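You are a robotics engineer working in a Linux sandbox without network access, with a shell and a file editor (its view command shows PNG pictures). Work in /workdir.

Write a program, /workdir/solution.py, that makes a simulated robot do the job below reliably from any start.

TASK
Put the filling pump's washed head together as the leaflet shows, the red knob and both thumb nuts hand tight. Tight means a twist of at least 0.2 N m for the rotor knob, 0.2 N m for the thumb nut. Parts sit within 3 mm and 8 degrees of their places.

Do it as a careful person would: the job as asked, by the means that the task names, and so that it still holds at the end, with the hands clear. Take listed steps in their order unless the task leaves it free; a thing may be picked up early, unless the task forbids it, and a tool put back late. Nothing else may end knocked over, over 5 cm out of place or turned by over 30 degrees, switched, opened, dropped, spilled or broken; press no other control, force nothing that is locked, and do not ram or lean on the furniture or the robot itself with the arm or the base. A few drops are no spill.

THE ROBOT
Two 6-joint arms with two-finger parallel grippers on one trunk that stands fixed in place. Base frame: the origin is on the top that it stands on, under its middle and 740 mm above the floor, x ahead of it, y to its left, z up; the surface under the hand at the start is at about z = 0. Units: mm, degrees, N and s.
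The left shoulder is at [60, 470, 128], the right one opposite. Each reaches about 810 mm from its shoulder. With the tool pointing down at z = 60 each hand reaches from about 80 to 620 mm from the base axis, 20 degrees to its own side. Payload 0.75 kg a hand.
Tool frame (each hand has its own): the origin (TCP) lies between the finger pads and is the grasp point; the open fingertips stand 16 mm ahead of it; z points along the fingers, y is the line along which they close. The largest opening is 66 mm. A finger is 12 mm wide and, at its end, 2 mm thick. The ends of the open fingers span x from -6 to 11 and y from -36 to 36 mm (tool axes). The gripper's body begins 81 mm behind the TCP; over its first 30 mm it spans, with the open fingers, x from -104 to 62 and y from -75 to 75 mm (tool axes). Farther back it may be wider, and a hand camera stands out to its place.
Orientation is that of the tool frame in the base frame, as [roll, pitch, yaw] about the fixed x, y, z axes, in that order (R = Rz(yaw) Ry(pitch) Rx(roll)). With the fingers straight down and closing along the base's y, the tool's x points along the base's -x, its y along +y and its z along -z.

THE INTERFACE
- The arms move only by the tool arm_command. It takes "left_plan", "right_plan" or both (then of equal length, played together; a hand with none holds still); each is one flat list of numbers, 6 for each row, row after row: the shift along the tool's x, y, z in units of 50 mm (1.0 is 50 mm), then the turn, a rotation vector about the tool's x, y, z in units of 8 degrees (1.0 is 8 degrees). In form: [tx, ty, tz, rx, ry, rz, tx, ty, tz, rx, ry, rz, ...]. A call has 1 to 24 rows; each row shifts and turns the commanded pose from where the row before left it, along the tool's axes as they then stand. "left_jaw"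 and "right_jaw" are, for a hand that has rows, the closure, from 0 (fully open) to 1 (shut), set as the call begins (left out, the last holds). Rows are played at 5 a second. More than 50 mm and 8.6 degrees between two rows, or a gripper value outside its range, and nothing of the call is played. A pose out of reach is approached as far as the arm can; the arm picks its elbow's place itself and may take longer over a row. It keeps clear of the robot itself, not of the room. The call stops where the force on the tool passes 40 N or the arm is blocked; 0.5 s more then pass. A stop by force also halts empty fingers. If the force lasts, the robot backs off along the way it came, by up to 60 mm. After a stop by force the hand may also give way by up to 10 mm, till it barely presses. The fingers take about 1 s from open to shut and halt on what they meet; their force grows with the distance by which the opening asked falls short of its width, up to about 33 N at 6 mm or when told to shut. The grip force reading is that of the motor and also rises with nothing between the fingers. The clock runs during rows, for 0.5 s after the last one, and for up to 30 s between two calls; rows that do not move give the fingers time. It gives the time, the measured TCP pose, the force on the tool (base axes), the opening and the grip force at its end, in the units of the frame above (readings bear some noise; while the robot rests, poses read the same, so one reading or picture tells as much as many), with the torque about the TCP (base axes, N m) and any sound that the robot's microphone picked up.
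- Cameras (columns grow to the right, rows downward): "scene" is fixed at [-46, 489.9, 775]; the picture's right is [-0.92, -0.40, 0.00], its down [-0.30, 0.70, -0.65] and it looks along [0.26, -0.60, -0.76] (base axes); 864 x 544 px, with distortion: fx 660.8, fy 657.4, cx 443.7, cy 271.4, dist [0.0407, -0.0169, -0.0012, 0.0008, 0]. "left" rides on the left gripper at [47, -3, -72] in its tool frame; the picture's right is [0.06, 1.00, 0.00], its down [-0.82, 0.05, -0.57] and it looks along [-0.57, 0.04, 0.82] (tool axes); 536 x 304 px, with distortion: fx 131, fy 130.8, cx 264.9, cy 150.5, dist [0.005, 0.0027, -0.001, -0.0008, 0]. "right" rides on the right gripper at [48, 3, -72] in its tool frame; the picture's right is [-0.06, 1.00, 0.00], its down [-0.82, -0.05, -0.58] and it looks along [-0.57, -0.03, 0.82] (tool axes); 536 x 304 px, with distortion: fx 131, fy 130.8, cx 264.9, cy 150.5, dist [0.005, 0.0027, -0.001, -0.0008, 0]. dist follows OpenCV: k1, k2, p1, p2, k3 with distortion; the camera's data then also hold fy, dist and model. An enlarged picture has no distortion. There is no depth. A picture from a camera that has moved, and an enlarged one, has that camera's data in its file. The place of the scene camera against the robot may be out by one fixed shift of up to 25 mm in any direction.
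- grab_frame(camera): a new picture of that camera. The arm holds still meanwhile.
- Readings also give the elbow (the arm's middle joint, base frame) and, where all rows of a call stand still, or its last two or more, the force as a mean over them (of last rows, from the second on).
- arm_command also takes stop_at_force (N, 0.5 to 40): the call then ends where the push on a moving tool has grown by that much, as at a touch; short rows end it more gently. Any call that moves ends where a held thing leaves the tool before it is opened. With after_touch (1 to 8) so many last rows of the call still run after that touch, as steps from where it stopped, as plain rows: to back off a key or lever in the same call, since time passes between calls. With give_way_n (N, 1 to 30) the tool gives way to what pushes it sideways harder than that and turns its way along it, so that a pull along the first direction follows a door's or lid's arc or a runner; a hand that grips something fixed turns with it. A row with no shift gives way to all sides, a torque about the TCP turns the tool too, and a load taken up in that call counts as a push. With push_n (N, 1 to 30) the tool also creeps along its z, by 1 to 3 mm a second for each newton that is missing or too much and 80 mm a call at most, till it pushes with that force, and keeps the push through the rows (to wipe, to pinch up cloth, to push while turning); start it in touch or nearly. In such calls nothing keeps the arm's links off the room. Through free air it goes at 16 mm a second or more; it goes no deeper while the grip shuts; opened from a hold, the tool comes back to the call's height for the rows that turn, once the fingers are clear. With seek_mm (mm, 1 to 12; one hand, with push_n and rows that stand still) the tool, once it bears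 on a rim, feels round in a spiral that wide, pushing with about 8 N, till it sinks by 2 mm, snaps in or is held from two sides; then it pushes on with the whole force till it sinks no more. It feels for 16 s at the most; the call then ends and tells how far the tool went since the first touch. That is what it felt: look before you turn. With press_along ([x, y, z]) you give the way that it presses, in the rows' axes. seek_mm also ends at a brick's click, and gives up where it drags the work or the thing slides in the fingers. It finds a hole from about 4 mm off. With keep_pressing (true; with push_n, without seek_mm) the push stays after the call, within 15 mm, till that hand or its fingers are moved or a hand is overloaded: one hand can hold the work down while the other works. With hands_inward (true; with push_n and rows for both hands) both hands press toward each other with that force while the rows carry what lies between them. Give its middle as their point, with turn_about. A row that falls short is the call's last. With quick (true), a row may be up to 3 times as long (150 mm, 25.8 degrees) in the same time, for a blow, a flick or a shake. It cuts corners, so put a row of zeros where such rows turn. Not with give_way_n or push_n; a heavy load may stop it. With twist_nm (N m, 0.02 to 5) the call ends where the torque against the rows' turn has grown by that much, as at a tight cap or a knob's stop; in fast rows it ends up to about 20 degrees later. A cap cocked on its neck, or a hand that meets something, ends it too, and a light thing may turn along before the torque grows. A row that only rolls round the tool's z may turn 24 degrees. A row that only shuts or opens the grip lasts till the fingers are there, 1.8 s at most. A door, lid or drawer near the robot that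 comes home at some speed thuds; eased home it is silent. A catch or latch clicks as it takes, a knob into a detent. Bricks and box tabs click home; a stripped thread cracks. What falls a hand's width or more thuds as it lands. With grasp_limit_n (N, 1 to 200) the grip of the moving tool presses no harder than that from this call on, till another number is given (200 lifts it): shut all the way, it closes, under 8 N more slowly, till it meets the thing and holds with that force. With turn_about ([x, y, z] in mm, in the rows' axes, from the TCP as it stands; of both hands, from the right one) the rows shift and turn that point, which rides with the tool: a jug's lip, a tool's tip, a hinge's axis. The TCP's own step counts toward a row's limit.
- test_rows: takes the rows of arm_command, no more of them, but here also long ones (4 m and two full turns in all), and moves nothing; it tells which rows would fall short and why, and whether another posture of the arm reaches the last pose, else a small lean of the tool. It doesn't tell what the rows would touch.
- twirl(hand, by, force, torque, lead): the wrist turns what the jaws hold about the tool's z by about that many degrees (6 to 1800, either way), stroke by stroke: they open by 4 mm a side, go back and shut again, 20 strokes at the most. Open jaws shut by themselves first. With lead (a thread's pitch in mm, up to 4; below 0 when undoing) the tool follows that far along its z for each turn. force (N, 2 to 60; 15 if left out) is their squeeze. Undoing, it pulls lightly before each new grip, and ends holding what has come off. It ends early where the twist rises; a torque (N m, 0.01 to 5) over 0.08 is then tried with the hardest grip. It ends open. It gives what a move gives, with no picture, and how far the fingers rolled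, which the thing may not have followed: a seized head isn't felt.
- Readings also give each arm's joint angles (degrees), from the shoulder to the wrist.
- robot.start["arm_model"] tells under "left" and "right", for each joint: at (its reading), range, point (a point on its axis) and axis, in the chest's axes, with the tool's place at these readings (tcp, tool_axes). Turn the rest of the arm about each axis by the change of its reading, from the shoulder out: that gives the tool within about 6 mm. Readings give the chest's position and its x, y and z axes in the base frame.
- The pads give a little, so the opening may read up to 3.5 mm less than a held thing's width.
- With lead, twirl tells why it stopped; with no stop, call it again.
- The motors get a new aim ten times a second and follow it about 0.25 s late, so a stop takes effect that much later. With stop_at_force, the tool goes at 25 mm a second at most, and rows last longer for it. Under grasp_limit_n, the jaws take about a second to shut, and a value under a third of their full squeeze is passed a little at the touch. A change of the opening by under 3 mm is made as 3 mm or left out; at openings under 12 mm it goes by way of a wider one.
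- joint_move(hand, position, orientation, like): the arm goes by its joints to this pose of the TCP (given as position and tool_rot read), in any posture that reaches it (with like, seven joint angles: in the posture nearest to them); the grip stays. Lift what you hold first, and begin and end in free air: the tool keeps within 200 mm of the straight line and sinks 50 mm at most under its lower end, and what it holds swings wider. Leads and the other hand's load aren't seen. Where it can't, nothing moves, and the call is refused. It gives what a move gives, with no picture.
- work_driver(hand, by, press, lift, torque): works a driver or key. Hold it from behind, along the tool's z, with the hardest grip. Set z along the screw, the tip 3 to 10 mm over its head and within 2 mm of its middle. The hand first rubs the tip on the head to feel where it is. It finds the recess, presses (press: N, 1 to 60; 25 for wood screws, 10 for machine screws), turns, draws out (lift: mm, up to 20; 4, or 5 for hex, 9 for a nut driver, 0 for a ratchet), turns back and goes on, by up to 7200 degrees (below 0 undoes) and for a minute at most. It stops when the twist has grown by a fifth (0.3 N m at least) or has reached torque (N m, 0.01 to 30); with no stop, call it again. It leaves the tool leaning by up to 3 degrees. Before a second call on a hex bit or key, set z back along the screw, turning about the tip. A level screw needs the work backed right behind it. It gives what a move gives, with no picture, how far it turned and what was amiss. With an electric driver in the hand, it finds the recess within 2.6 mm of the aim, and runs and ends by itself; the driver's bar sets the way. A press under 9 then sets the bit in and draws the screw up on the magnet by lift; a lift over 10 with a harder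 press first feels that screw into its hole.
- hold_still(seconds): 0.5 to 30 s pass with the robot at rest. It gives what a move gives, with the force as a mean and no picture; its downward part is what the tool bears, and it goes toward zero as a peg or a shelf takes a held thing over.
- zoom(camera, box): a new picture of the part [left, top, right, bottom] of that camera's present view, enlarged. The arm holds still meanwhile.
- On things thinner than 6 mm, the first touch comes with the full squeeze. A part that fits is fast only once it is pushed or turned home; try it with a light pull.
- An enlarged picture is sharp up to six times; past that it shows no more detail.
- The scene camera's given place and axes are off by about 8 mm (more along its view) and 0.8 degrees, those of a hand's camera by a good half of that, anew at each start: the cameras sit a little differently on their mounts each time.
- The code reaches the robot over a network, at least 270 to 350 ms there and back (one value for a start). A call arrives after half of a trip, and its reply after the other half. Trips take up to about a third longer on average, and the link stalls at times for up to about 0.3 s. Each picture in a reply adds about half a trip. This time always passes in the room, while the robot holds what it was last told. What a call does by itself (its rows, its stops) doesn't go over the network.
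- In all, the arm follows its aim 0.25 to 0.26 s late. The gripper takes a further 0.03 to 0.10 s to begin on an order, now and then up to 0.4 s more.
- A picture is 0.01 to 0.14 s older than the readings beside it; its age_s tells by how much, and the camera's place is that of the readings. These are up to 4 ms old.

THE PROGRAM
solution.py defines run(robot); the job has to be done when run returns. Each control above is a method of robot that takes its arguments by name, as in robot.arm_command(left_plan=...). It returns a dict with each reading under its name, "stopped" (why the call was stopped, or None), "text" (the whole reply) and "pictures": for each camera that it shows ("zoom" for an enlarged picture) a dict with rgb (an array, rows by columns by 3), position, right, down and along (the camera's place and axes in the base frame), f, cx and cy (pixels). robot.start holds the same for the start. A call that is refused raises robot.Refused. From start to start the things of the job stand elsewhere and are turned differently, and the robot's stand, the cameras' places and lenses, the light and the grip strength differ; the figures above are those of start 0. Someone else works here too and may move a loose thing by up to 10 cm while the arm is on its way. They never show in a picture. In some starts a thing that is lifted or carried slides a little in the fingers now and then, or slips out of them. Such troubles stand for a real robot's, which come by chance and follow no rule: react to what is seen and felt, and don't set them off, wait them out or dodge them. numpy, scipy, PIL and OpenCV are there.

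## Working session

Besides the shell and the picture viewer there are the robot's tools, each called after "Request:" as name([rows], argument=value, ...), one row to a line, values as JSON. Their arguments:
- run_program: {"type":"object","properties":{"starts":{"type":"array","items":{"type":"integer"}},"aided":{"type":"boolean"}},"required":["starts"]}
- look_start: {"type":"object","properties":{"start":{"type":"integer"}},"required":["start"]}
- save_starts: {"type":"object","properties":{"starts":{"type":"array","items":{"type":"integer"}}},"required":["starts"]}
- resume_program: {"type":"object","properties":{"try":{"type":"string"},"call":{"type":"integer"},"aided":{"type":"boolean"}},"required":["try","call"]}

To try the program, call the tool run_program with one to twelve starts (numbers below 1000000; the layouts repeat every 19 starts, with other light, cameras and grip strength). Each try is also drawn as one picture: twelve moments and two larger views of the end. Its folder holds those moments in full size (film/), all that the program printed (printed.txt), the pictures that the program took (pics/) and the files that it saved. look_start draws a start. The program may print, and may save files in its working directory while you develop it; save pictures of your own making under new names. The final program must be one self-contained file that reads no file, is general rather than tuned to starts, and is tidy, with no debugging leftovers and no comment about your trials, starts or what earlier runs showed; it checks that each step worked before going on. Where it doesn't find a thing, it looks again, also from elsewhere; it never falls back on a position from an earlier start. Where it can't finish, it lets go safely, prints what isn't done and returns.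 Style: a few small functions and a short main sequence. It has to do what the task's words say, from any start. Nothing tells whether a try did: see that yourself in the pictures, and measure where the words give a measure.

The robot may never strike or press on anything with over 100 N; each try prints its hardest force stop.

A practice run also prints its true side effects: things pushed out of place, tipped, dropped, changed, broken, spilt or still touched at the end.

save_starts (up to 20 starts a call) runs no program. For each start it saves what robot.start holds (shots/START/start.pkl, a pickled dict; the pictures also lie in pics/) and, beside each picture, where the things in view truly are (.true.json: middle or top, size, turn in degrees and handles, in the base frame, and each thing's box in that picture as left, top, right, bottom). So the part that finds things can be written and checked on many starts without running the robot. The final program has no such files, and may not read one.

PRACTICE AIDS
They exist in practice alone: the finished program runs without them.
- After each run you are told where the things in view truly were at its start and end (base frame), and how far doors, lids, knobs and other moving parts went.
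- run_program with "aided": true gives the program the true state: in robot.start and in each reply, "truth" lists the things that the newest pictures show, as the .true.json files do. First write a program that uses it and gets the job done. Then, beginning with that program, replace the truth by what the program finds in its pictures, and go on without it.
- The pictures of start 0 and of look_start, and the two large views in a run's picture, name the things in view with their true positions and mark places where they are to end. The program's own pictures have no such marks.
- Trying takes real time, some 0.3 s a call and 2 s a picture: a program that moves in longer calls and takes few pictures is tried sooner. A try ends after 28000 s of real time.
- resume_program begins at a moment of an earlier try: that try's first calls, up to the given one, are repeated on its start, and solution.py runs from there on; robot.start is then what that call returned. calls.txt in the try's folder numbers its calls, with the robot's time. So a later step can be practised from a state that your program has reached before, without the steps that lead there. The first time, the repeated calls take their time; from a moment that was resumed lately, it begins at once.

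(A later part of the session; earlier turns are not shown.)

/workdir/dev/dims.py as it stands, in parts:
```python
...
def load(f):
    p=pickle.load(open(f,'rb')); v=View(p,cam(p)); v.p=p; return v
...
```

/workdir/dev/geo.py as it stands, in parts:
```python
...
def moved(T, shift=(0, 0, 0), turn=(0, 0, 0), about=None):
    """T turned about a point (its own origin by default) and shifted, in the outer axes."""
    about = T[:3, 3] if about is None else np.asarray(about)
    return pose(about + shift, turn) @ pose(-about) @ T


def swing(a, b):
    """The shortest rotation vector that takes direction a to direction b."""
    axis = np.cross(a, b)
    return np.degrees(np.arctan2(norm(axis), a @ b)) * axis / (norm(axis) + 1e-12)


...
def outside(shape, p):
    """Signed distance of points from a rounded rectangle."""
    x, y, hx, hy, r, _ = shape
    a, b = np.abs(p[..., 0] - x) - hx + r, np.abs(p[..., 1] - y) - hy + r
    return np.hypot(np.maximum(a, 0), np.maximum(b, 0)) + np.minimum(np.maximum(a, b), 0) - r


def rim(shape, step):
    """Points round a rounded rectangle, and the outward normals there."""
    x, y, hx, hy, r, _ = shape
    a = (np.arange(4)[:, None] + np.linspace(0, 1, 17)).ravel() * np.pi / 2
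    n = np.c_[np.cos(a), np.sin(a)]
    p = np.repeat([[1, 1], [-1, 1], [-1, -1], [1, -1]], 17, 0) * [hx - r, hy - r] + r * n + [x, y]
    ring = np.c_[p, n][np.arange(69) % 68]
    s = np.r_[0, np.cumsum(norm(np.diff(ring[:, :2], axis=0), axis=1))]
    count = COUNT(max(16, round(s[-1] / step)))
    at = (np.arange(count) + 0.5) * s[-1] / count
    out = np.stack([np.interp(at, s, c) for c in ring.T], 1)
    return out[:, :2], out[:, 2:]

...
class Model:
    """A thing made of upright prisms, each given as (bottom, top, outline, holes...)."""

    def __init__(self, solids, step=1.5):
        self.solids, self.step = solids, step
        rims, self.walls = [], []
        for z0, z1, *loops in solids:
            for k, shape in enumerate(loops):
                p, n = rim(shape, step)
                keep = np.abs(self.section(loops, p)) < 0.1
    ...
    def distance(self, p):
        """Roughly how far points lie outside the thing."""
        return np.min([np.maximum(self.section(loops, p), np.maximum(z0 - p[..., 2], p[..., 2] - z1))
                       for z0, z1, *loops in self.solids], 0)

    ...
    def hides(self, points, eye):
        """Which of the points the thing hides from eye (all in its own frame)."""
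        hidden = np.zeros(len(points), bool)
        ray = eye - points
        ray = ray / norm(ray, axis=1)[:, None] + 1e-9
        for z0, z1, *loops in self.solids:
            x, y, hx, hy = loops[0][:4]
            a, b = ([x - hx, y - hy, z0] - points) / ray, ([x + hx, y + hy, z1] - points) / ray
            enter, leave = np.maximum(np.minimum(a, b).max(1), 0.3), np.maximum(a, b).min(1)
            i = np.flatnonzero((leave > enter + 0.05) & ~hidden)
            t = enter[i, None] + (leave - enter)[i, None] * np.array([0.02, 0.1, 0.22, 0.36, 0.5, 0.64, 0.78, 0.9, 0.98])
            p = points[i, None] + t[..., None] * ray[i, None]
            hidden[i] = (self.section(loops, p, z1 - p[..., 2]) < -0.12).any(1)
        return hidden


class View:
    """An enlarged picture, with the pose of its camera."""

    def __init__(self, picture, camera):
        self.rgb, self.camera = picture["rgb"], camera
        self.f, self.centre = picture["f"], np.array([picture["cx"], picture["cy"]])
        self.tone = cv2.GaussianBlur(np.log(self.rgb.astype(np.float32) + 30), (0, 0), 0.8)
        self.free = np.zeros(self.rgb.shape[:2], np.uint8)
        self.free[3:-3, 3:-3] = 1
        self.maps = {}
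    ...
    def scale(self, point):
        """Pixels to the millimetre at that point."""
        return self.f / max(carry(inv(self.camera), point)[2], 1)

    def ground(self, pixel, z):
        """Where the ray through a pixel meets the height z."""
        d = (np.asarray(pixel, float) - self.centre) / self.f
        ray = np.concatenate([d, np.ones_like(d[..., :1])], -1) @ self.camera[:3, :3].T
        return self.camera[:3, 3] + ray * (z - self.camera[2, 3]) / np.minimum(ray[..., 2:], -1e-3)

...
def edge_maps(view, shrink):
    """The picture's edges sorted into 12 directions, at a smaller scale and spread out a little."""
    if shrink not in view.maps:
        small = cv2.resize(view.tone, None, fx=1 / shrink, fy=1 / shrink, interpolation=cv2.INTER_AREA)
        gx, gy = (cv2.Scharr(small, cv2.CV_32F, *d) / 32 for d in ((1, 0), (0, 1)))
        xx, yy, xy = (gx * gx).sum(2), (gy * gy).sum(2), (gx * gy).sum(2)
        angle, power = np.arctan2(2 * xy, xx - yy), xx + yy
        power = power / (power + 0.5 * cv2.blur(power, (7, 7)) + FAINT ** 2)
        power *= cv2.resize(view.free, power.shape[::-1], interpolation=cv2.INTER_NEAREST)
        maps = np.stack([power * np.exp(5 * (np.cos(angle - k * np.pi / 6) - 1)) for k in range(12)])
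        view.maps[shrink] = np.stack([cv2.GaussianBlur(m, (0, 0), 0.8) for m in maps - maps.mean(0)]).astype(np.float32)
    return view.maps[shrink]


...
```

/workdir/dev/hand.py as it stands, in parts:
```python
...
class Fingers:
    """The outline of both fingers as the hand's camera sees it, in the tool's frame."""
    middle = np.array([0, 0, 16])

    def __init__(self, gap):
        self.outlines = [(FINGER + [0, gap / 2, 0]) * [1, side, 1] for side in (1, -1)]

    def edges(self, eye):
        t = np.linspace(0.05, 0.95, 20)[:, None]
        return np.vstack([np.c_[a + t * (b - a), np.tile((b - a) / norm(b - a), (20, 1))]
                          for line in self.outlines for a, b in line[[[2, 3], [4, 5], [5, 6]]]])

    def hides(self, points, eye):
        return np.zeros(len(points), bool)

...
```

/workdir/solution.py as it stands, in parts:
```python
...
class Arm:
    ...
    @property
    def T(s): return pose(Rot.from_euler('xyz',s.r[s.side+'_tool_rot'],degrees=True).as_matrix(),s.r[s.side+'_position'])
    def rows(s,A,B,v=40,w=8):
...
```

View /tmp/m.png

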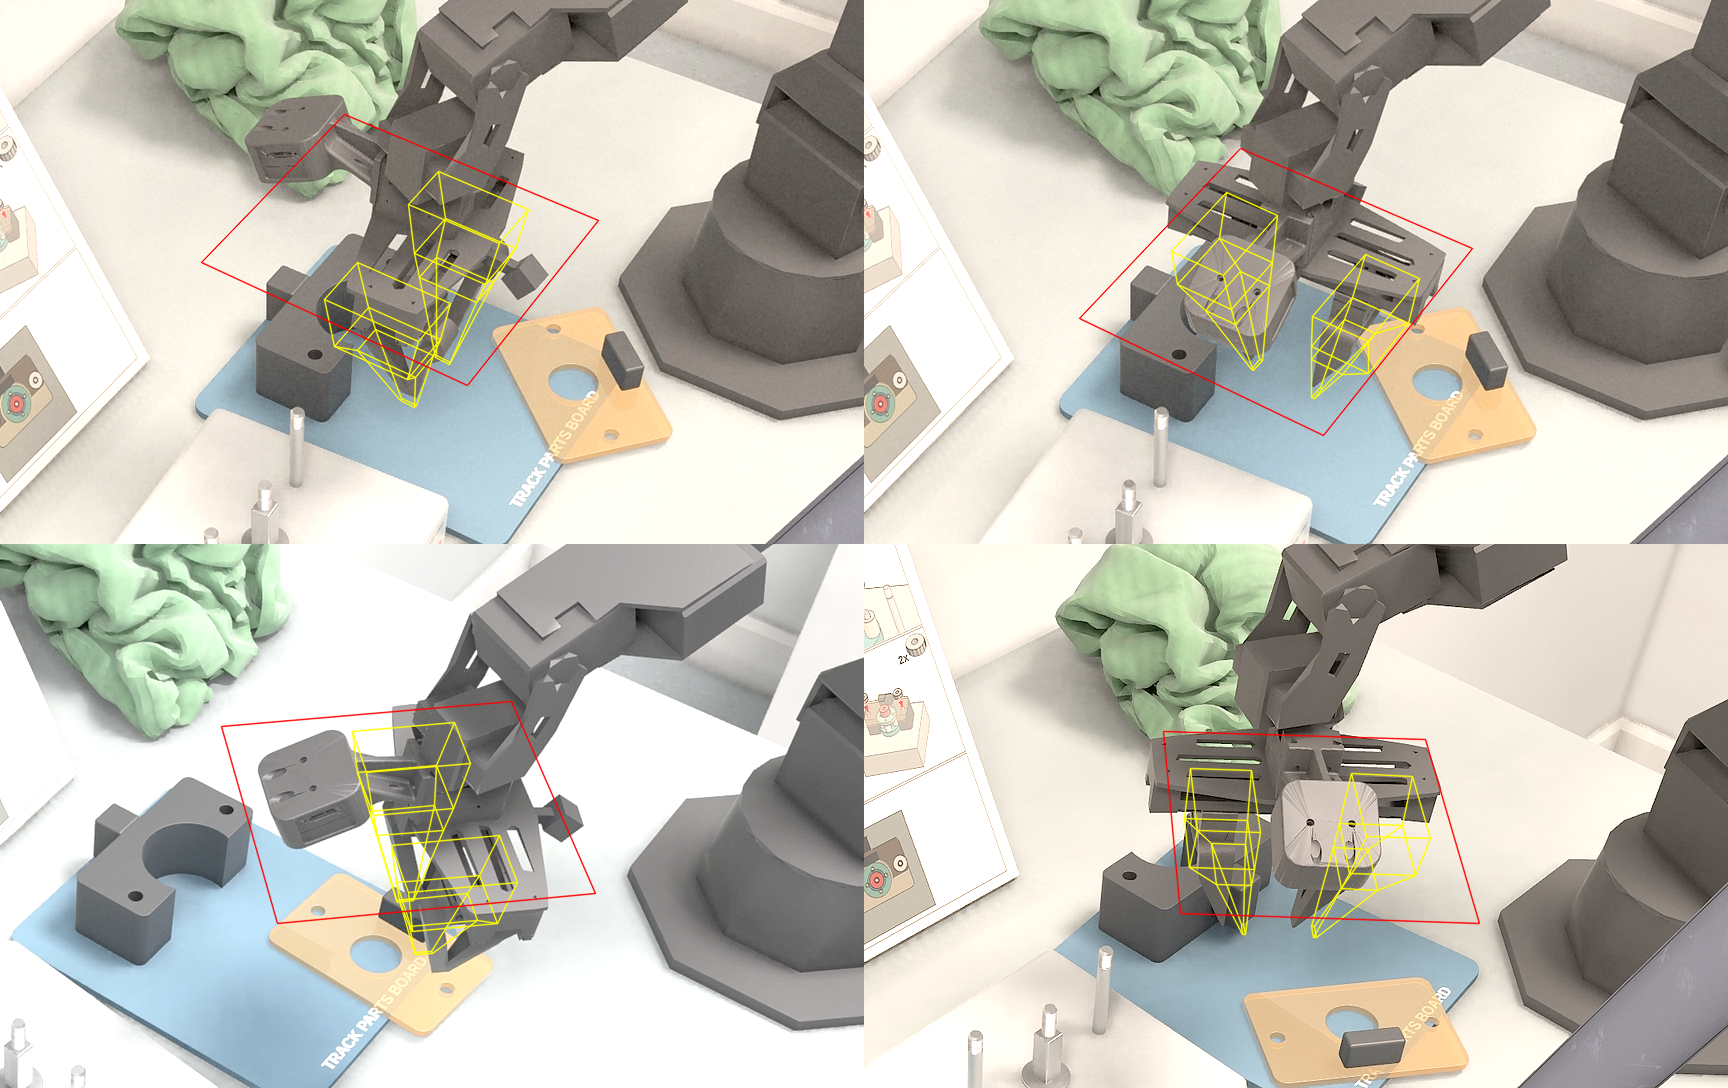

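```bash
cd /workdir/dev; cat > p1_geo.py <<'E'
"""Puts the filling pump's head together: rotor, four rollers, disc, knob, track, cover, two thumb nuts.

Things are found by fitting the edges of simple solid models to enlarged pictures. Each arm is first
calibrated on its own fingers and on the pump. Poses are 4x4 matrices; units are mm and degrees.
"""
from dataclasses import dataclass
from itertools import product

import cv2
import numpy as np
from numpy.lib.stride_tricks import sliding_window_view
from scipy.optimize import least_squares
from scipy.spatial.transform import Rotation

inv, norm = np.linalg.inv, np.linalg.norm
UP = np.array([0.0, 0.0, 1.0])


class Trouble(Exception):
    """A step that did not work."""


# ---------------------------------------------------------------- poses

def pose(at=(0, 0, 0), turn=(0, 0, 0)):
    """A pose from a place and a rotation vector."""
    T = np.eye(4)
    T[:3, :3] = cv2.Rodrigues(np.radians(np.array(turn, float)))[0]
    T[:3, 3] = at
    return T


def about(axis, angle):
    return pose(turn=np.eye(3)["xyz".index(axis)] * angle)


def turn_of(T):
    return np.degrees(cv2.Rodrigues(np.ascontiguousarray(T[:3, :3]))[0][:, 0])


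def tilt_of(T):
    return np.degrees(np.arccos(np.clip(T[2, 2], -1, 1)))


def carry(T, points):
    return np.asarray(points, float) @ T[:3, :3].T + T[:3, 3]


def moved(T, shift=(0, 0, 0), turn=(0, 0, 0), pivot=None):
    """T turned about a point (its own origin by default) and shifted, in the outer axes."""
    pivot = T[:3, 3] if pivot is None else np.asarray(pivot)
    return pose(pivot + shift, turn) @ pose(-pivot) @ T


def swing(a, b):
    """The shortest rotation vector that takes direction a to direction b."""
    axis = np.cross(a, b)
    return np.degrees(np.arctan2(norm(axis), a @ b)) * axis / (norm(axis) + 1e-12)


def wrap(angle, period=360):
    return (angle + period / 2) % period - period / 2


DOWN = about("y", 180)


# ---------------------------------------------------------------- solid models

def box(hx, hy, r=0.01, x=0, y=0, bevel=0):
    return (x, y, hx, hy, r, bevel)


def disc(r, x=0, y=0, bevel=0):
    return (x, y, r, r, r, bevel)


def outside(shape, p):
    """Signed distance of points from a rounded rectangle."""
    x, y, hx, hy, r, _ = shape
    a, b = np.abs(p[..., 0] - x) - hx + r, np.abs(p[..., 1] - y) - hy + r
    return np.hypot(np.maximum(a, 0), np.maximum(b, 0)) + np.minimum(np.maximum(a, b), 0) - r


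def section(loops, p, under_top=9.0):
    """Signed distance of points from an outline with holes, whose top edges may be bevelled."""
    d = outside(loops[0], p) + np.maximum(loops[0][5] - under_top, 0)
    for hole in loops[1:]:
        d = np.maximum(d, np.maximum(hole[5] - under_top, 0) - outside(hole, p))
    return d


def rim(shape, step):
    """Points round a rounded rectangle, and the outward normals there."""
    x, y, hx, hy, r, _ = shape
    a = (np.arange(4)[:, None] + np.linspace(0, 1, 17)).ravel() * np.pi / 2
    n = np.c_[np.cos(a), np.sin(a)]
    p = np.repeat([[1, 1], [-1, 1], [-1, -1], [1, -1]], 17, 0) * [hx - r, hy - r] + r * n + [x, y]
    ring = np.c_[p, n][np.arange(69) % 68]
    s = np.r_[0, np.cumsum(norm(np.diff(ring[:, :2], axis=0), axis=1))]
    count = max(16, round(s[-1] / step))
    out = np.stack([np.interp((np.arange(count) + 0.5) * s[-1] / count, s, c) for c in ring.T], 1)
    return out[:, :2], out[:, 2:]


class Model:
    """A thing made of upright prisms, each given as (bottom, top, outline, holes...)."""

    def __init__(self, solids, step=1.5):
        self.solids, self.walls, rims = solids, [], []
        for z0, z1, *loops in solids:
            for k, shape in enumerate(loops):
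                p, n = rim(shape, step)
                keep = np.abs(section(loops, p)) < 0.1
                p, n, bevel = p[keep], n[keep], shape[5]
                for z, out in [(z0, 0), (z1 - bevel, 0)] + [(z1, bevel if k else -bevel)] * (bevel > 0):
                    rims.append(np.c_[p + out * n, np.full(len(p), z), -n[:, 1], n[:, 0], np.zeros(len(p))])
            if z1 - z0 > 3:
                heights = np.linspace(z0 + 0.7, z1 - 0.7 - loops[0][5], int((z1 - z0) / step) + 1)
                self.walls.append((loops[0], heights))
        self.rims = np.vstack(rims)
        self.points = self.rims[:, :3]
        self.middle = (self.points.min(0) + self.points.max(0)) / 2
        self.radius = norm(self.points - self.middle, axis=1).max()

    def distance(self, p):
        """Roughly how far points lie outside the thing."""
        return np.min([np.maximum(section(loops, p), np.maximum(z0 - p[..., 2], p[..., 2] - z1))
                       for z0, z1, *loops in self.solids], 0)

    def edges(self, eye):
        """Points and directions of the rims, and of the walls' outlines as seen from eye."""
        out = [self.rims]
        for (x, y, hx, hy, r, _), z in self.walls:
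            corners = np.array([[1, 1], [-1, 1], [-1, -1], [1, -1]]) * [hx - r, hy - r] + [x, y]
            if r > 0.9:
                d = eye[:2] - corners
                toward = np.arctan2(d[:, 1], d[:, 0])
                off = wrap(toward - toward[0], 2 * np.pi)
                ends = [off.argmin(), off.argmax()]
                a = toward[ends] + np.arccos(np.minimum(r / (norm(d[ends], axis=1) + 1e-9), 1)) * [1, -1]
                corners = corners[ends] + r * np.c_[np.cos(a), np.sin(a)]
            line = np.zeros((len(corners), len(z), 6))
            line[..., :2], line[..., 2], line[..., 5] = corners[:, None], z, 1
            out.append(line.reshape(-1, 6))
        return np.vstack(out)

    def hides(self, points, eye):
        """Which of the points the thing hides from eye (all in its own frame)."""
        hidden = np.zeros(len(points), bool)
        ray = eye - points
        ray = ray / norm(ray, axis=1)[:, None] + 1e-9
        for z0, z1, *loops in self.solids:
            x, y, hx, hy = loops[0][:4]
            a, b = ([x - hx, y - hy, z0] - points) / ray, ([x + hx, y + hy, z1] - points) / ray
            enter, leave = np.maximum(np.minimum(a, b).max(1), 0.3), np.maximum(a, b).min(1)
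            i = np.flatnonzero((leave > enter + 0.05) & ~hidden)
            if len(i):
                t = enter[i, None] + (leave - enter)[i, None] * np.linspace(0.02, 0.98, 9)
                p = points[i, None] + t[..., None] * ray[i, None]
                hidden[i] = (section(loops, p, z1 - p[..., 2]) < -0.12).any(1)
        return hidden


class Group:
    """Several models, each at its own pose, that are fitted as one."""

    def __init__(self, members):
        self.members = members
        self.points = np.vstack([carry(X, model.points) for model, X in members])
        self.middle = (self.points.min(0) + self.points.max(0)) / 2

    def edges(self, eye):
        parts = [(model.edges(carry(inv(X), eye)), X) for model, X in self.members]
        return np.vstack([np.c_[carry(X, e[:, :3]), e[:, 3:] @ X[:3, :3].T] for e, X in parts])

    def hides(self, points, eye):
        return np.any([model.hides(carry(inv(X), points), carry(inv(X), eye)) for model, X in self.members], 0)


class Fingers:
    """The outline of both fingers as the hand's camera sees it, in the tool's frame."""
    OUTLINE = np.array([[18, 125, -35], [18, 25.2, -35], [15.2, 18.25, -20], [8.5, 1.6, 16], [8.5, 0, 16],
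                        [-1.4, 0, 16], [-14.6, 3.6, -20], [-33, 8.6, -70], [-33, 125, -70]])
    middle = np.array([0, 0, 16])

    def __init__(self, gap):
        self.outlines = [(self.OUTLINE + [0, gap / 2, 0]) * [1, side, 1] for side in (1, -1)]

    def edges(self, eye):
        t = np.linspace(0.05, 0.95, 20)[:, None]
        return np.vstack([np.c_[a + t * (b - a), np.tile((b - a) / norm(b - a), (len(t), 1))]
                          for line in self.outlines for a, b in line[[[2, 3], [4, 5], [5, 6]]]])

    def hides(self, points, eye):
        return np.zeros(len(points), bool)


# ---------------------------------------------------------------- fitting models to pictures

FAINT = 0.012  # the change of log brightness per pixel at which an edge begins to count


def sample(image, pixels, mode=cv2.INTER_LINEAR):
    return cv2.remap(image, pixels.astype(np.float32), None, mode)


def camera_of(picture):
    T = pose(picture["position"])
    T[:3, :3] = Rotation.from_matrix(np.array([picture[k] for k in ("right", "down", "along")]).T).as_matrix()
    return T


class View:
    """An enlarged picture, with the pose of its camera."""

    def __init__(self, picture, camera):
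        self.rgb, self.camera, self.maps = picture["rgb"], camera, {}
        self.f, self.centre = picture["f"], np.array([picture["cx"], picture["cy"]])
        self.tone = cv2.GaussianBlur(np.log(self.rgb.astype(np.float32) + 30), (0, 0), 0.8)
        self.free = np.zeros(self.rgb.shape[:2], np.uint8)
        self.free[3:-3, 3:-3] = 1

    def pixel(self, points):
        p = (points - self.camera[:3, 3]) @ self.camera[:3, :3]
        return self.f * p[..., :2] / np.maximum(p[..., 2:], 1) + self.centre

    def scale(self, point):
        """Pixels to the millimetre at that point."""
        return self.f / max((point - self.camera[:3, 3]) @ self.camera[:3, 2], 1)

    def ground(self, pixel, z):
        """Where the ray through a pixel meets the height z."""
        ray = self.camera[:3, :3] @ np.r_[(pixel - self.centre) / self.f, 1]
        return self.camera[:3, 3] + ray * (z - self.camera[2, 3]) / min(ray[2], -1e-3)

    def shows(self, points):
        return sample(self.free, self.pixel(points).reshape(1, -1, 2), cv2.INTER_NEAREST)[0] > 0

    def blank(self, outline):
        corners = [np.int32(self.pixel(outline))]
        cv2.polylines(cv2.fillPoly(self.free, corners, 0), corners, True, 0, 9)

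    def contour(self, model, X, blockers=()):
        """The edge points of a thing at X that should be in sight, with their pixels and normals."""
        eye = self.camera[:3, 3]
        edges = model.edges(carry(inv(X), eye))
        P = carry(X, edges[:, :3])
        i = np.flatnonzero(self.shows(P))
        for other, Y in [(model, X), *blockers]:
            i = i[~other.hides(carry(inv(Y), P[i]), carry(inv(Y), eye))]
        uv = self.pixel(P[i])
        along = self.pixel(P[i] + edges[i, 3:] @ X[:3, :3].T * 0.1) - uv
        return edges[i, :3], uv, along[:, ::-1] * [1, -1] / (norm(along, axis=1)[:, None] + 1e-9)

    def peaks(self, uv, n, reach):
        """Offset and weight of each edge met within reach pixels across each contour point."""
        line = uv[:, None] + np.arange(-reach - 2, reach + 3)[:, None] * n[:, None]
        tone = sum(sample(self.tone, line + k * n[:, None, ::-1] * [1, -1]) for k in (-1.5, 0, 1.5)) / 3
        slope = norm(tone[:, 2:] - tone[:, :-2], axis=2) / 2 * sample(self.free, line[:, 1:-1], cv2.INTER_NEAREST)
        a, b, c = slope[:, :-2], slope[:, 1:-1], slope[:, 2:]
        at = np.arange(-reach, reach + 1) + np.clip((c - a) / (2 * (2 * b - a - c) + 1e-9), -0.5, 0.5)
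        return at, ((b >= a) & (b > c)) * b ** 2 / (b ** 2 + (2 * FAINT) ** 2)

    def edge_maps(self, shrink):
        """The picture's edges sorted into 12 directions, at a smaller scale and spread out a little."""
        if shrink not in self.maps:
            small = cv2.resize(self.tone, None, fx=1 / shrink, fy=1 / shrink, interpolation=cv2.INTER_AREA)
            gx, gy = (cv2.Scharr(small, cv2.CV_32F, *d) / 32 for d in ((1, 0), (0, 1)))
            xx, yy, xy = (gx * gx).sum(2), (gy * gy).sum(2), (gx * gy).sum(2)
            angle, power = np.arctan2(2 * xy, xx - yy), xx + yy
            power = power / (power + 0.5 * cv2.blur(power, (7, 7)) + FAINT ** 2)
            power *= cv2.resize(self.free, power.shape[::-1], interpolation=cv2.INTER_NEAREST)
            maps = np.stack([power * np.exp(5 * (np.cos(angle - k * np.pi / 6) - 1)) for k in range(12)])
            self.maps[shrink] = np.float32([cv2.GaussianBlur(m, (0, 0), 0.8) for m in maps - maps.mean(0)])
        return self.maps[shrink]


def refine(view, model, X, blockers=(), slack=(5, 5), reach=(8, 4, 3)):
    """Fit a thing's edges to the picture, within about slack (mm, degrees) of X.

    Gives its pose and the share of its edges that agree with the picture."""
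    prior, total = np.repeat([1 / slack[0], 1 / slack[1]], 3) ** 2, np.zeros(6)
    for width in reach:
        P, uv, n = view.contour(model, X, blockers)
        if len(P) < 15:
            return X, 0.0
        at, weight = view.peaks(uv, n, width + 1)
        middle = carry(X, model.middle)
        J = np.stack([((view.pixel(carry(moved(X, d[:3], d[3:], middle), P)) - uv) * n).sum(1) / 0.05
                      for d in np.eye(6) * 0.05], 1)
        step, rows = np.zeros(6), np.arange(len(P))
        for sigma in np.geomspace(width * 0.6, max(width * 0.2, 0.7), 5):
            w = weight * np.exp(-0.5 * ((at - (J @ step)[:, None]) / sigma) ** 2)
            best = w.argmax(1)
            w = w[rows, best]
            A = J.T * w / (4 * sigma ** 2)
            step = np.linalg.solve(A @ J + np.diag(prior), A @ at[rows, best] - prior * total)
        X, total = moved(X, step[:3], step[3:], middle), total + step
    return X, w.sum() / (len(w) + 5)


def match(view, model, guesses, reach, grain=0.7, blockers=(), slack=(8, 8), keep=4):
    """Slide each guess over the picture by up to reach mm and refine the likeliest. Gives the fits, best first."""
    scale = np.median([view.scale(carry(X, model.middle)) for X in guesses])
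    shrink = int(np.clip(round(scale * grain), 1, 12))
    r = min(int(reach * scale / shrink) + 1, 60)
    padded = np.pad(view.edge_maps(shrink), ((0, 0), (r, r + 1), (r, r + 1)))
    windows, found = sliding_window_view(padded, (2 * r + 1, 2 * r + 1), (1, 2)), []
    for X in guesses:
        _, uv, n = view.contour(model, X, blockers)
        if len(uv) < 15:
            continue
        u, v = ((uv + 0.5) / shrink).astype(int).T
        k = np.round(np.arctan2(n[:, 1], n[:, 0]) * 12 / np.pi).astype(int) % 12
        score, middle = windows[k, v, u].sum(0) / (len(k) + 20), carry(X, model.middle)
        for _ in range(2):
            _, top, _, at = cv2.minMaxLoc(score)
            cv2.circle(score, at, 4, -1, -1)
            found.append((top, X, middle, (np.array(at) - r) * shrink))
    fits = []
    for _, X, middle, slide in sorted(found, key=lambda f: -f[0])[:keep]:
        X = moved(X, view.ground(view.pixel(middle) + slide, middle[2]) - middle)
        fits.append(refine(view, model, X, blockers, slack, (3 * shrink + 2, 2 * shrink + 1, 4, 3)))
    return sorted(fits, key=lambda f: -f[1]) or [(guesses[0], 0.0)]


def spread(X, shifts=(0,), heights=(0,), yaws=(0,), pivot=None):
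    """Guesses round the pose X."""
    return [moved(X, (x, y, z), UP * yaw, pivot) for x, y, z, yaw in product(shifts, shifts, heights, yaws)]


E
cat > p2_arm.py <<'E'
# ---------------------------------------------------------------- the arms

UPPER_ARM, FOREARM, HAND = 305.9, 300.0, 199.7
JOINT_RANGE = np.array([[-170, -85, 10, -150, 20, -165], [170, 78, 162, 150, 121, 165]])
TRAVEL_HEIGHT = 185


def forward(shoulder, q):
    """The tool's pose at these angles of waist, shoulder, elbow, forearm roll, wrist pitch and wrist roll."""
    T = pose(shoulder, UP * q[0]) @ about("y", q[1]) @ pose(UP * UPPER_ARM, (0, q[2], 0))
    return T @ pose(UP * FOREARM, UP * q[3]) @ about("y", q[4]) @ about("z", q[5]) @ pose(UP * HAND)


def joints(shoulder, T):
    """The joint angles for a pose of the tool; where it is out of reach, the elbow comes out straight."""
    x, y, z = T[:3, 3] - HAND * T[:3, 2] - shoulder
    elbow = np.arccos(min((x * x + y * y + z * z - UPPER_ARM ** 2 - FOREARM ** 2) / (2 * UPPER_ARM * FOREARM), 1))
    lift = np.arctan2(np.hypot(x, y), z) - np.arctan2(FOREARM * np.sin(elbow), UPPER_ARM + FOREARM * np.cos(elbow))
    q = np.degrees([np.arctan2(y, x), lift, elbow])
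    W = (about("z", q[0]) @ about("y", q[1] + q[2])).T @ T
    return np.r_[q, np.degrees([np.arctan2(W[1, 2], W[0, 2]), np.arccos(W[2, 2]), np.arctan2(W[2, 1], -W[2, 0])])]


class Arm:
    """One arm with its hand and camera. Its poses are true ones: the joints' zero errors are taken out."""

    def __init__(self, robot, side):
        self.robot, self.side, self.sign = robot, side, 1 if side == "left" else -1
        self.shoulder = np.array([60, 470 * self.sign, 128])
        self.zero_error, self.slack = np.zeros(6), np.zeros(6)
        self.note(robot.start)
        self.lens = robot.start["pictures"][side]
        given = inv(self.tool) @ camera_of(self.lens)
        self.given_mount = moved(given, np.array([47.5, -2.7 * self.sign, -71]) - given[:3, 3])
        self.camera_bias = self.lens["position"] - (self.tool @ self.given_mount)[:3, 3]
        self.mount = self.given_mount

    def note(self, reply):
        T = pose(reply[self.side + "_position"])
        T[:3, :3] = Rotation.from_euler("xyz", reply[self.side + "_tool_rot"], degrees=True).as_matrix()
        self.reading, self.gap = joints(self.shoulder, T), reply[self.side + "_finger_gap"]
        self.reply = reply

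    @property
    def tool(self):
        return forward(self.shoulder, self.reading + self.zero_error)

    @property
    def stiction(self):
        """How far each joint's command has to lead before the joint follows."""
        reach = norm((self.tool - pose(self.shoulder))[:2, 3])
        return np.array([0.13, 0.05 + reach / 700, 0.4, 0.2, 0.25, 0.12])

    def command(self, rows, gap=None, **options):
        if gap is not None:
            options[self.side + "_jaw"] = float(np.clip(1 - gap / 66, 0, 1))
        for i in range(0, len(rows), 24):
            self.note(self.robot.arm_command(**{self.side + "_plan": np.ravel(rows[i:i + 24]).tolist()}, **options))
            if self.reply["stopped"]:
                raise Trouble(self.reply["stopped"])

    def move(self, *poses, step=45, gap=None):
        """Go through these poses by the joints, step mm to a row, with each joint led by its stiction."""
        q, aim = self.reading, self.reading + self.slack
        last, rows = forward(self.shoulder, aim), []
        for T in poses:
            goal = np.clip(joints(self.shoulder, T), *(JOINT_RANGE.T + [-4, 4]).T) - self.zero_error
            lead = self.stiction * np.clip((goal - q) / 0.1, -1, 1)
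            for count in range(1, 200):
                aims = np.linspace(q, goal, count + 1)[1:] + lead
                path = [last] + [forward(self.shoulder, a) for a in aims]
                steps = np.array([np.r_[S[:3, 3] / 50, turn_of(S) / 8] for S in inv(path[:-1]) @ path[1:]])
                if norm(steps[:, :3], axis=1).max() * 50 < min(step + 12, 49) and norm(steps[:, 3:], axis=1).max() < 1.05:
                    break
            rows += list(steps)
            q, aim, last = goal, aims[-1], path[-1]
        self.slack = np.zeros(6)
        self.command(rows, gap)
        self.slack = np.clip(aim - self.reading, -self.stiction, self.stiction)

    def settle(self, T, across=0.8, along=2.0, tries=5):
        """Go to a pose close by, and again until the hand has really got there."""
        for _ in range(tries):
            self.move(T, step=12)
            miss = (self.tool - T)[:3, 3]
            if norm(miss[:2]) < across and abs(miss[2]) < along:
                break

    def travel(self, T, gap=None):
        """Go up, across and down to a pose."""
        self.move(*[moved(P, UP * max(TRAVEL_HEIGHT - P[2, 3], 0)) for P in (self.tool, T)], T, gap=gap)

    def park(self):
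        spot = pose((300, 400 * self.sign, 200)) @ DOWN
        if norm((self.tool - spot)[:3, 3]) > 40:
            self.travel(spot)

    def grip(self, gap):
        self.command(np.zeros((5, 6)), gap)

    def look(self, points, margin=10):
        """An enlarged picture that takes in these points, with the fingers blanked out."""
        p = carry(inv(self.tool @ self.mount), points)
        depth = np.maximum(p[:, 2:], 20)
        uv = self.lens["f"] * p[:, :2] / depth + [self.lens["cx"], self.lens["cy"]]
        size, pad = np.array(self.lens["rgb"].shape[1::-1]), self.lens["f"] * margin / depth
        low, high = np.clip([(uv - pad).min(0), (uv + pad).max(0)], 0, size)
        half = size / 2 * np.clip(((high - low) / size).max(), 1 / 6, 0.6)
        centre = np.clip((low + high) / 2, half, size - half)
        corners = np.r_[centre - half, centre + half].round().astype(int).tolist()
        picture = self.robot.zoom(camera=self.side, box=corners)["pictures"]["zoom"]
        reading = joints(self.shoulder, moved(camera_of(picture), -self.camera_bias) @ inv(self.given_mount))
        self.slack, self.reading = self.slack + self.reading - reading, reading
        view = View(picture, self.tool @ self.mount)
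        if self.mount is not self.given_mount:
            for outline in Fingers(self.gap).outlines:
                view.blank(carry(self.tool, outline))
        return view

    def find_fingers(self):
        """Find where the camera really sits on the hand."""
        for yaw in (30, -30, 60):
            view = self.look(carry(self.tool, [[5, 45, 16], [5, -45, 16], [-14, 0, -20]]), 12)
            guesses = [moved(self.tool, view.camera[:3, 2] * d) for d in range(-18, 19, 3)]
            X, score = match(view, Fingers(self.gap), guesses, 18, slack=(20, 0.3))[0]
            if score > 0.75:
                self.mount = inv(X) @ view.camera
                return
            self.move(pose((220, 260 * self.sign, 260), UP * yaw) @ DOWN)
        raise Trouble(f"the {self.side} camera doesn't show the fingers")


E
cat > p3_parts.py <<'E'
# ---------------------------------------------------------------- the things

@dataclass(eq=False)
class Kind:
    name: str
    model: Model
    width: float        # between the fingers
    hold: tuple         # the point of it that is gripped
    depth: float        # how far the fingertips reach past that point
    folds: int          # in how many turned positions it fits (24: round)
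    entry: float        # height of its underside where it meets its guides
    seat: float         # and where it is home
    yaws: tuple = tuple(range(0, 360, 15))
    screwed: bool = False


@dataclass(eq=False)
class Thing:
    kind: Kind
    pose: np.ndarray

    @property
    def solid(self):
        return self.kind.model, self.pose

    @property
    def middle(self):
        return carry(self.pose, self.kind.model.middle)


PINS = [(18.5, 0), (0, 18.5), (-18.5, 0), (0, -18.5)]
STUDS = [(50, 6), (-50, 6)]
DECK = 62.5  # height of the pump's top; the pump's frame lies under its shaft, with y to its back

BODY = Model([(0, DECK - 1, box(84, 79, 5, y=-12))], 6)
POSTS = Model([(DECK, 64.1, disc(13.6)), (64.1, 97.3, box(5.7, 5.7)), (97.3, 115.4, disc(3.95, bevel=1))]
              + [(DECK, 124, disc(4, x, y, 1)) for x, y in STUDS])
PUMP = Group([(BODY, pose()), (Model(POSTS.solids, 3), pose())])

ROTOR = Kind("rotor", Model([(0, 11.5, disc(27), box(6.5, 6.5))] + [(11.5, 39, disc(3, x, y, 1.2)) for x, y in PINS]),
             54, (0, 0, 6), 3, 4, 115.4, 64.1)
ROLLER = Kind("roller", Model([(0, 19.8, disc(8.5), disc(3.4, bevel=1))], 1), 17, (0, 0, 13), 4, 24, 103.1, 75.6)
DISC = Kind("disc", Model([(0, 8.9, disc(27), disc(4.4), *[disc(3.4, x, y) for x, y in PINS])]),
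            54, (0, 0, 5), 3, 4, 115.4, 97.3)
KNOB = Kind("knob", Model([(0, 4.5, disc(7.5), disc(4.15)), (4.5, 19.6, disc(12.5), disc(4.15))], 1),
            25, (0, 0, 10), 6, 24, 115.4, 106.2, screwed=True)
TRACK = Kind("track", Model([(0, 45.5, box(62, 28, 6, y=18), disc(30.5), *[disc(4.6, x, y) for x, y in STUDS]),
                             (12, 44.6, box(10.5, 10.9, 1, y=56.8))], 2),
             21, (0, 58, 30), 6, 1, 124, DECK, yaws=(90, 270))
COVER = Kind("cover", Model([(0, 4.5, box(62, 41, 8.3, y=5), disc(16.5), *[disc(4.7, x, y) for x, y in STUDS]),
                             (4.5, 24, box(17.5, 6.6, 1.5, y=33))], 2),
             35, (0, 33, 14), 5, 1, 124, 108, yaws=(90, 270))
NUT = Kind("thumb nut", Model([(0, 4.5, disc(9), disc(4.2)), (4.5, 13.5, disc(12.5), disc(4.2))], 1),
           25, (0, 0, 8), 5.5, 24, 124, 112.5, screwed=True)


E
cat > p4_find.py <<'E'
# ---------------------------------------------------------------- finding the pump

def locate_pump(robot):
    """Likely poses of the pump, from the scene camera."""
    height, width = robot.start["pictures"]["scene"]["rgb"].shape[:2]
    picture = robot.zoom(camera="scene", box=[0, 0, width, height])["pictures"]["zoom"]
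    view = View(picture, camera_of(picture))
    guesses = [pose((x, y, 0), UP * yaw) for x, y, yaw in product((160, 260, 360), (-100, 0, 100), range(0, 360, 6))]
    return match(view, PUMP, guesses, 60, grain=2.5, slack=(15, 1.5), keep=8)


def viewpoint(arm, point, back, lean=0, side=0, roll=0):
    """A pose of the hand that looks at a point from back mm away, leaning toward the arm's own shoulder."""
    x, y, _ = point - arm.shoulder
    heading = np.degrees(np.arctan2(y, x)) + side
    return pose(point, UP * heading) @ about("y", -lean) @ about("z", roll - side) @ DOWN @ pose(-UP * back)


def solve_zero_errors(arms, sightings, pump):
    """Set the arms' zero errors so that all sightings agree on one level pump. Gives the pump's pose."""
    def placed(x):
        return pose((x[0], x[1], 0), UP * x[2])

    def misfit(x):
        errors = dict(zip(arms, x[3:].reshape(-1, 6)))
        misses = [inv(placed(x)) @ forward(arm.shoulder, q + errors[arm]) @ seen for arm, q, seen in sightings]
        return np.r_[np.ravel([np.r_[(carry(M, UP * 95) - UP * 95) / 0.4, turn_of(M) / 0.2] for M in misses]), x[3:] / 2]

    start = np.r_[pump[:2, 3], np.degrees(np.arctan2(pump[1, 0], pump[0, 0])), *[arm.zero_error for arm in arms]]
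    x = least_squares(misfit, start, loss="soft_l1").x
    for arm, error in zip(arms, x[3:].reshape(-1, 6)):
        arm.zero_error = error
    return placed(x)


def sight_pump(arm, pump, rough):
    """The pump's pose as the hand's camera sees it, or None."""
    view = arm.look(carry(pump, POSTS.points), 35 if rough else 15)
    if rough:
        guesses = spread(pump, (-30, -10, 10, 30), (-10, 10), (-4, 4, 176, 184), carry(pump, (0, 3, 0)))
    else:
        guesses = spread(pump, (-7, 7), (-6, 0, 6), (-2, 2))
    X, score = match(view, POSTS, guesses, 12, grain=1.5, slack=(15, 8), keep=10)[0]
    return X if score > 0.55 else None


def calibrate(arms, pump):
    """Look at the pump from several sides with each arm. Gives its pose."""
    sightings = []
    for arm in arms:
        count = 0
        for stance in [(110, 25, 0, 0), (90, 28, 45, 80), (220, 45, 0, 0), (90, 28, -45, -80), (130, 35, 20, -40)]:
            arm.travel(viewpoint(arm, carry(pump, UP * 90), *stance))
            seen = sight_pump(arm, pump, rough=count == 0)
            if seen is not None:
                sightings.append((arm, arm.reading, inv(arm.tool) @ seen))
                pump, count = solve_zero_errors(arms, sightings, seen), count + 1
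            if count == 4:
                break
        arm.park()
        if count < 2:
            raise Trouble("the pump wasn't found")
    return pump


E
cat > hook.py <<'E'


# ================= development hook =================
import pickle as _pk, time as _tm, os as _os
np.set_printoptions(suppress=True, linewidth=220, precision=1)
_LOG = open('log.txt', 'w', buffering=1)
_S = dict(n=0, view=None, img=None, t=0, truth=None, call=0)
def log(*a): print(*a, file=_LOG)
def _flush():
    if _S['img'] is not None: cv2.imwrite(f"v{_S['n']:03}.jpg", _S['img'], [1, 88])
class _Proxy:
    def __init__(s, r): s._r = r; s.start = r.start; s.Refused = r.Refused; _S['truth'] = r.start.get('truth')
    def __getattr__(s, name):
        f = getattr(s._r, name)
        def call(**k):
            r = f(**k); _S['call'] += 1
            if r.get('truth'): _S['truth'] = r['truth']
            _S['t'] = r.get('t', _S['t'])
            if name != 'zoom':
                side = k.get('hand') or ('left' if 'left_plan' in k else 'right')
                kk = {a: (len(b) // 6 if a.endswith('plan') else b) for a, b in k.items()}
                extra = [l for l in r['text'].split('\n') if not l.startswith(('left', 'right', 'chest', 't:', 'truth'))]
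                log(f"  #{_S['call']} {_S['t']} {name[:5]}", *[f'{a}={round(b,2) if isinstance(b,float) else b}' for a, b in kk.items()], '|', r.get(side + '_position'), 'F', r.get(side + '_contact_force'), 'M', r.get(side + '_torque'), 'g', r.get(side + '_finger_gap'), r.get(side + '_grip_force'), ('STOP ' + r['stopped']) if r.get('stopped') else '', ' / '.join(extra)[:400])
            return r
        return call
_View_init = View.__init__
def _vi(s, picture, camera):
    _View_init(s, picture, camera); _flush(); _S['n'] += 1; s.n = _S['n']; _S['view'] = s
    _S['img'] = np.ascontiguousarray(s.rgb[:, :, ::-1]); cv2.putText(_S['img'], str(s.n), (3, 14), 0, .5, (0, 0, 255), 1)
    s.picture = picture
View.__init__ = _vi
_look = Arm.look
def _lk(s, *a, **k):
    v = _look(s, *a, **k)
    _pk.dump(dict(picture={k: (cv2.imencode('.png', x)[1] if k == 'rgb' else x) for k, x in v.picture.items()}, camera=v.camera, tool=s.tool, gap=s.gap, side=s.side, reading=s.reading, mount=s.mount, truth=_S['truth']), open(f'v{v.n:03}.pkl', 'wb'))
    return v
Arm.look = _lk
_depth = [0]
def _name(m):
    for k, v in globals().items():
        if v is m or (isinstance(v, Kind) and v.model is m): return k
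    return type(m).__name__
def _shown(view, model, X, sc, bl):
    if view is _S['view']:
        for u in view.contour(model, X, bl)[1]: cv2.circle(_S['img'], tuple((u * 16).astype(int).tolist()), 10, (0, 255, 255) if sc > .5 else (255, 0, 255), -1, cv2.LINE_AA, 4)
        _flush()
    log(f"    v{view.n} {_name(model)} {sc:.2f} at {carry(X, model.middle)} tilt {tilt_of(X):.1f} yaw {np.degrees(np.arctan2(X[1,0],X[0,0])):.1f}")
_match, _refine = match, refine
def match(view, model, guesses, reach, grain=0.7, blockers=(), **k):
    _depth[0] += 1; out = _match(view, model, guesses, reach, grain, blockers, **k); _depth[0] -= 1
    if not _depth[0]: _shown(view, model, *out[0], blockers)
    return out
def refine(view, model, X, blockers=(), *a, **k):
    out = _refine(view, model, X, blockers, *a, **k)
    if not _depth[0]: _shown(view, model, *out, blockers)
    return out
_run = globals().get('run')
def run(robot):
    t = _tm.time()
    try: (globals().get('experiment') or _run)(_Proxy(robot))
    finally: _flush(); log('real', round(_tm.time() - t), 'cpu', round(_tm.process_time()))
E
cat > e4.py <<'E'
def experiment(robot):
    arms=[Arm(robot,'right'),Arm(robot,'left')]
    for a in arms: a.find_fingers()
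    for a in arms: a.park()
    fits=locate_pump(robot); _pk.dump(_S['view'].picture,open('scene.pkl','wb'))
    t=[t for t in robot.start['truth'] if t['name']=='filling pump'][0]
    P=pose((*t['centre'][:2],0),UP*t['yaw'])@pose((0,12,0)); E=inv(P)@fits[0][0]
    print('scene',[round(f[1],2) for f in fits[:4]],E[:3,3],turn_of(E))
    pump=fits[0][0] if norm(E[:2,3])<60 and abs(wrap(turn_of(E)[2],180))<10 else P
    pump=calibrate(arms,pump); E=inv(P)@pump
    print('pump',E[:3,3],turn_of(E),[a.zero_error for a in arms]); _pk.dump(pump,open('pump.pkl','wb'))
    log('survey from',_S['n']+1)
    for a in arms:
        for x in (390,260,130):
            a.travel(pose((x,215*a.sign,190))@DOWN)
            a.look([[x-105,215*a.sign+k*170,10] for k in (1,-1)]+[[x+50,215*a.sign,10]],2)
        a.park()
E
cat > build.sh <<'E'
#!/bin/bash
# build.sh [experiment files]: solution.py = parts + hook + experiment ; build.sh final: parts only
cd /workdir/dev
cat p[0-9]_*.py > main.py
if [ "$1" = final ]; then cp main.py ../solution.py; else cat main.py hook.py "$@" > ../solution.py; fi
python3 -c "import ast;ast.parse(open('/workdir/solution.py').read())" && python3 -c "import main"
E
chmod +x build.sh; ./build.sh e4.py; cat > /tmp/t.py <<'E'
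import sys,pickle,json,time; sys.path.insert(0,'/workdir/dev')
from main import *
np.set_printoptions(suppress=True,precision=1)
for s in range(19):
    st=pickle.load(open(f'/workdir/shots/{s}/start.pkl','rb'))
    class R:
        start=st
        def zoom(self,**k): return dict(pictures=dict(zoom=st['pictures']['scene']))
    t=[t for t in json.load(open(f'/workdir/shots/{s}/pics/000_scene.true.json'))['things'] if t['name']=='filling pump'][0]
    t0=time.time(); fits=locate_pump(R()); P=pose((*t['centre'][:2],0),UP*t['yaw'])@pose((0,12,0)); E=inv(P)@fits[0][0]
    print(s,[round(float(f[1]),2) for f in fits[:4]],E[:3,3],turn_of(E),round(time.time()-t0,1))
E
python3 /tmp/t.py
```

```text
0 [0.52, 0.52, 0.38, 0.38] [16.6 10.1 -0.3] [ 0.9 -0.8 -1.2] 1.1
1 [0.54, 0.5, 0.5, 0.4] [ 10.1 -22.7  16.2] [ 0.8 -1.   0.6] 1.6
2 [0.55, 0.55, 0.55, 0.44] [ 26.7   1.4 -15.7] [-0.3 -0.8 -0.1] 1.0
3 [0.54, 0.52, 0.52, 0.4] [ 0.4 -4.7 21.7] [0.  0.5 1.3] 1.1
4 [0.54, 0.54, 0.46, 0.46] [-3.7  1.8  0.6] [-0.1 -0.6 -0.8] 1.1
5 [0.56, 0.56, 0.51, 0.5] [ -4.4 -14.1  12.3] [-0.  -0.3 -1. ] 1.2
6 [0.61, 0.46, 0.45, 0.45] [  1.3 -19.2  12.6] [-1.   0.3  0.3] 1.1
7 [0.6, 0.59, 0.46, 0.4] [25.9  0.1 -5.8] [ 0.3 -0.8 -0.3] 1.1
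8 [0.59, 0.58, 0.43, 0.38] [-19.7  -4.7  10.1] [ 1.1  0.8 -0.8] 1.1
9 [0.58, 0.58, 0.52, 0.49] [-19.8  -3.6   9.4] [0.6 1.1 0.8] 1.1
10 [0.43, 0.43, 0.39, 0.33] [-33.1  10.6   1.9] [0.3 0.3 1. ] 1.3
11 [0.52, 0.52, 0.52, 0.52] [46.7 29.8 -5.2] [-0.8 -1.5 -1.8] 1.3
12 [0.53, 0.53, 0.39, 0.38] [26.4 -8.6  2.2] [ 0.5 -1.3 -2.9] 1.1
13 [0.56, 0.55, 0.55, 0.42] [-14.4   4.1  19.3] [ 0.4  0.4 -1.1] 1.1
14 [0.56, 0.54, 0.54, 0.4] [ -2.4 -13.7  11.3] [-0.1  0.7  0.8] 0.9
15 [0.52, 0.52, 0.42, 0.42] [-34.  -27.    5.1] [ 2.2  1.4 -0.8] 1.0
16 [0.58, 0.55, 0.51, 0.5] [  4.1 -12.7  18.9] [0.6 0.2 0.8] 1.0
17 [0.34, 0.33, 0.31, 0.25] [  84.3 -172.7   16.9] [   0.8   -3.4 -166.8] 1.0
18 [0.4, 0.3, 0.26, 0.26] [ -3.   4. -10.] [ 1.7  1.4 -0.5] 1.0
```

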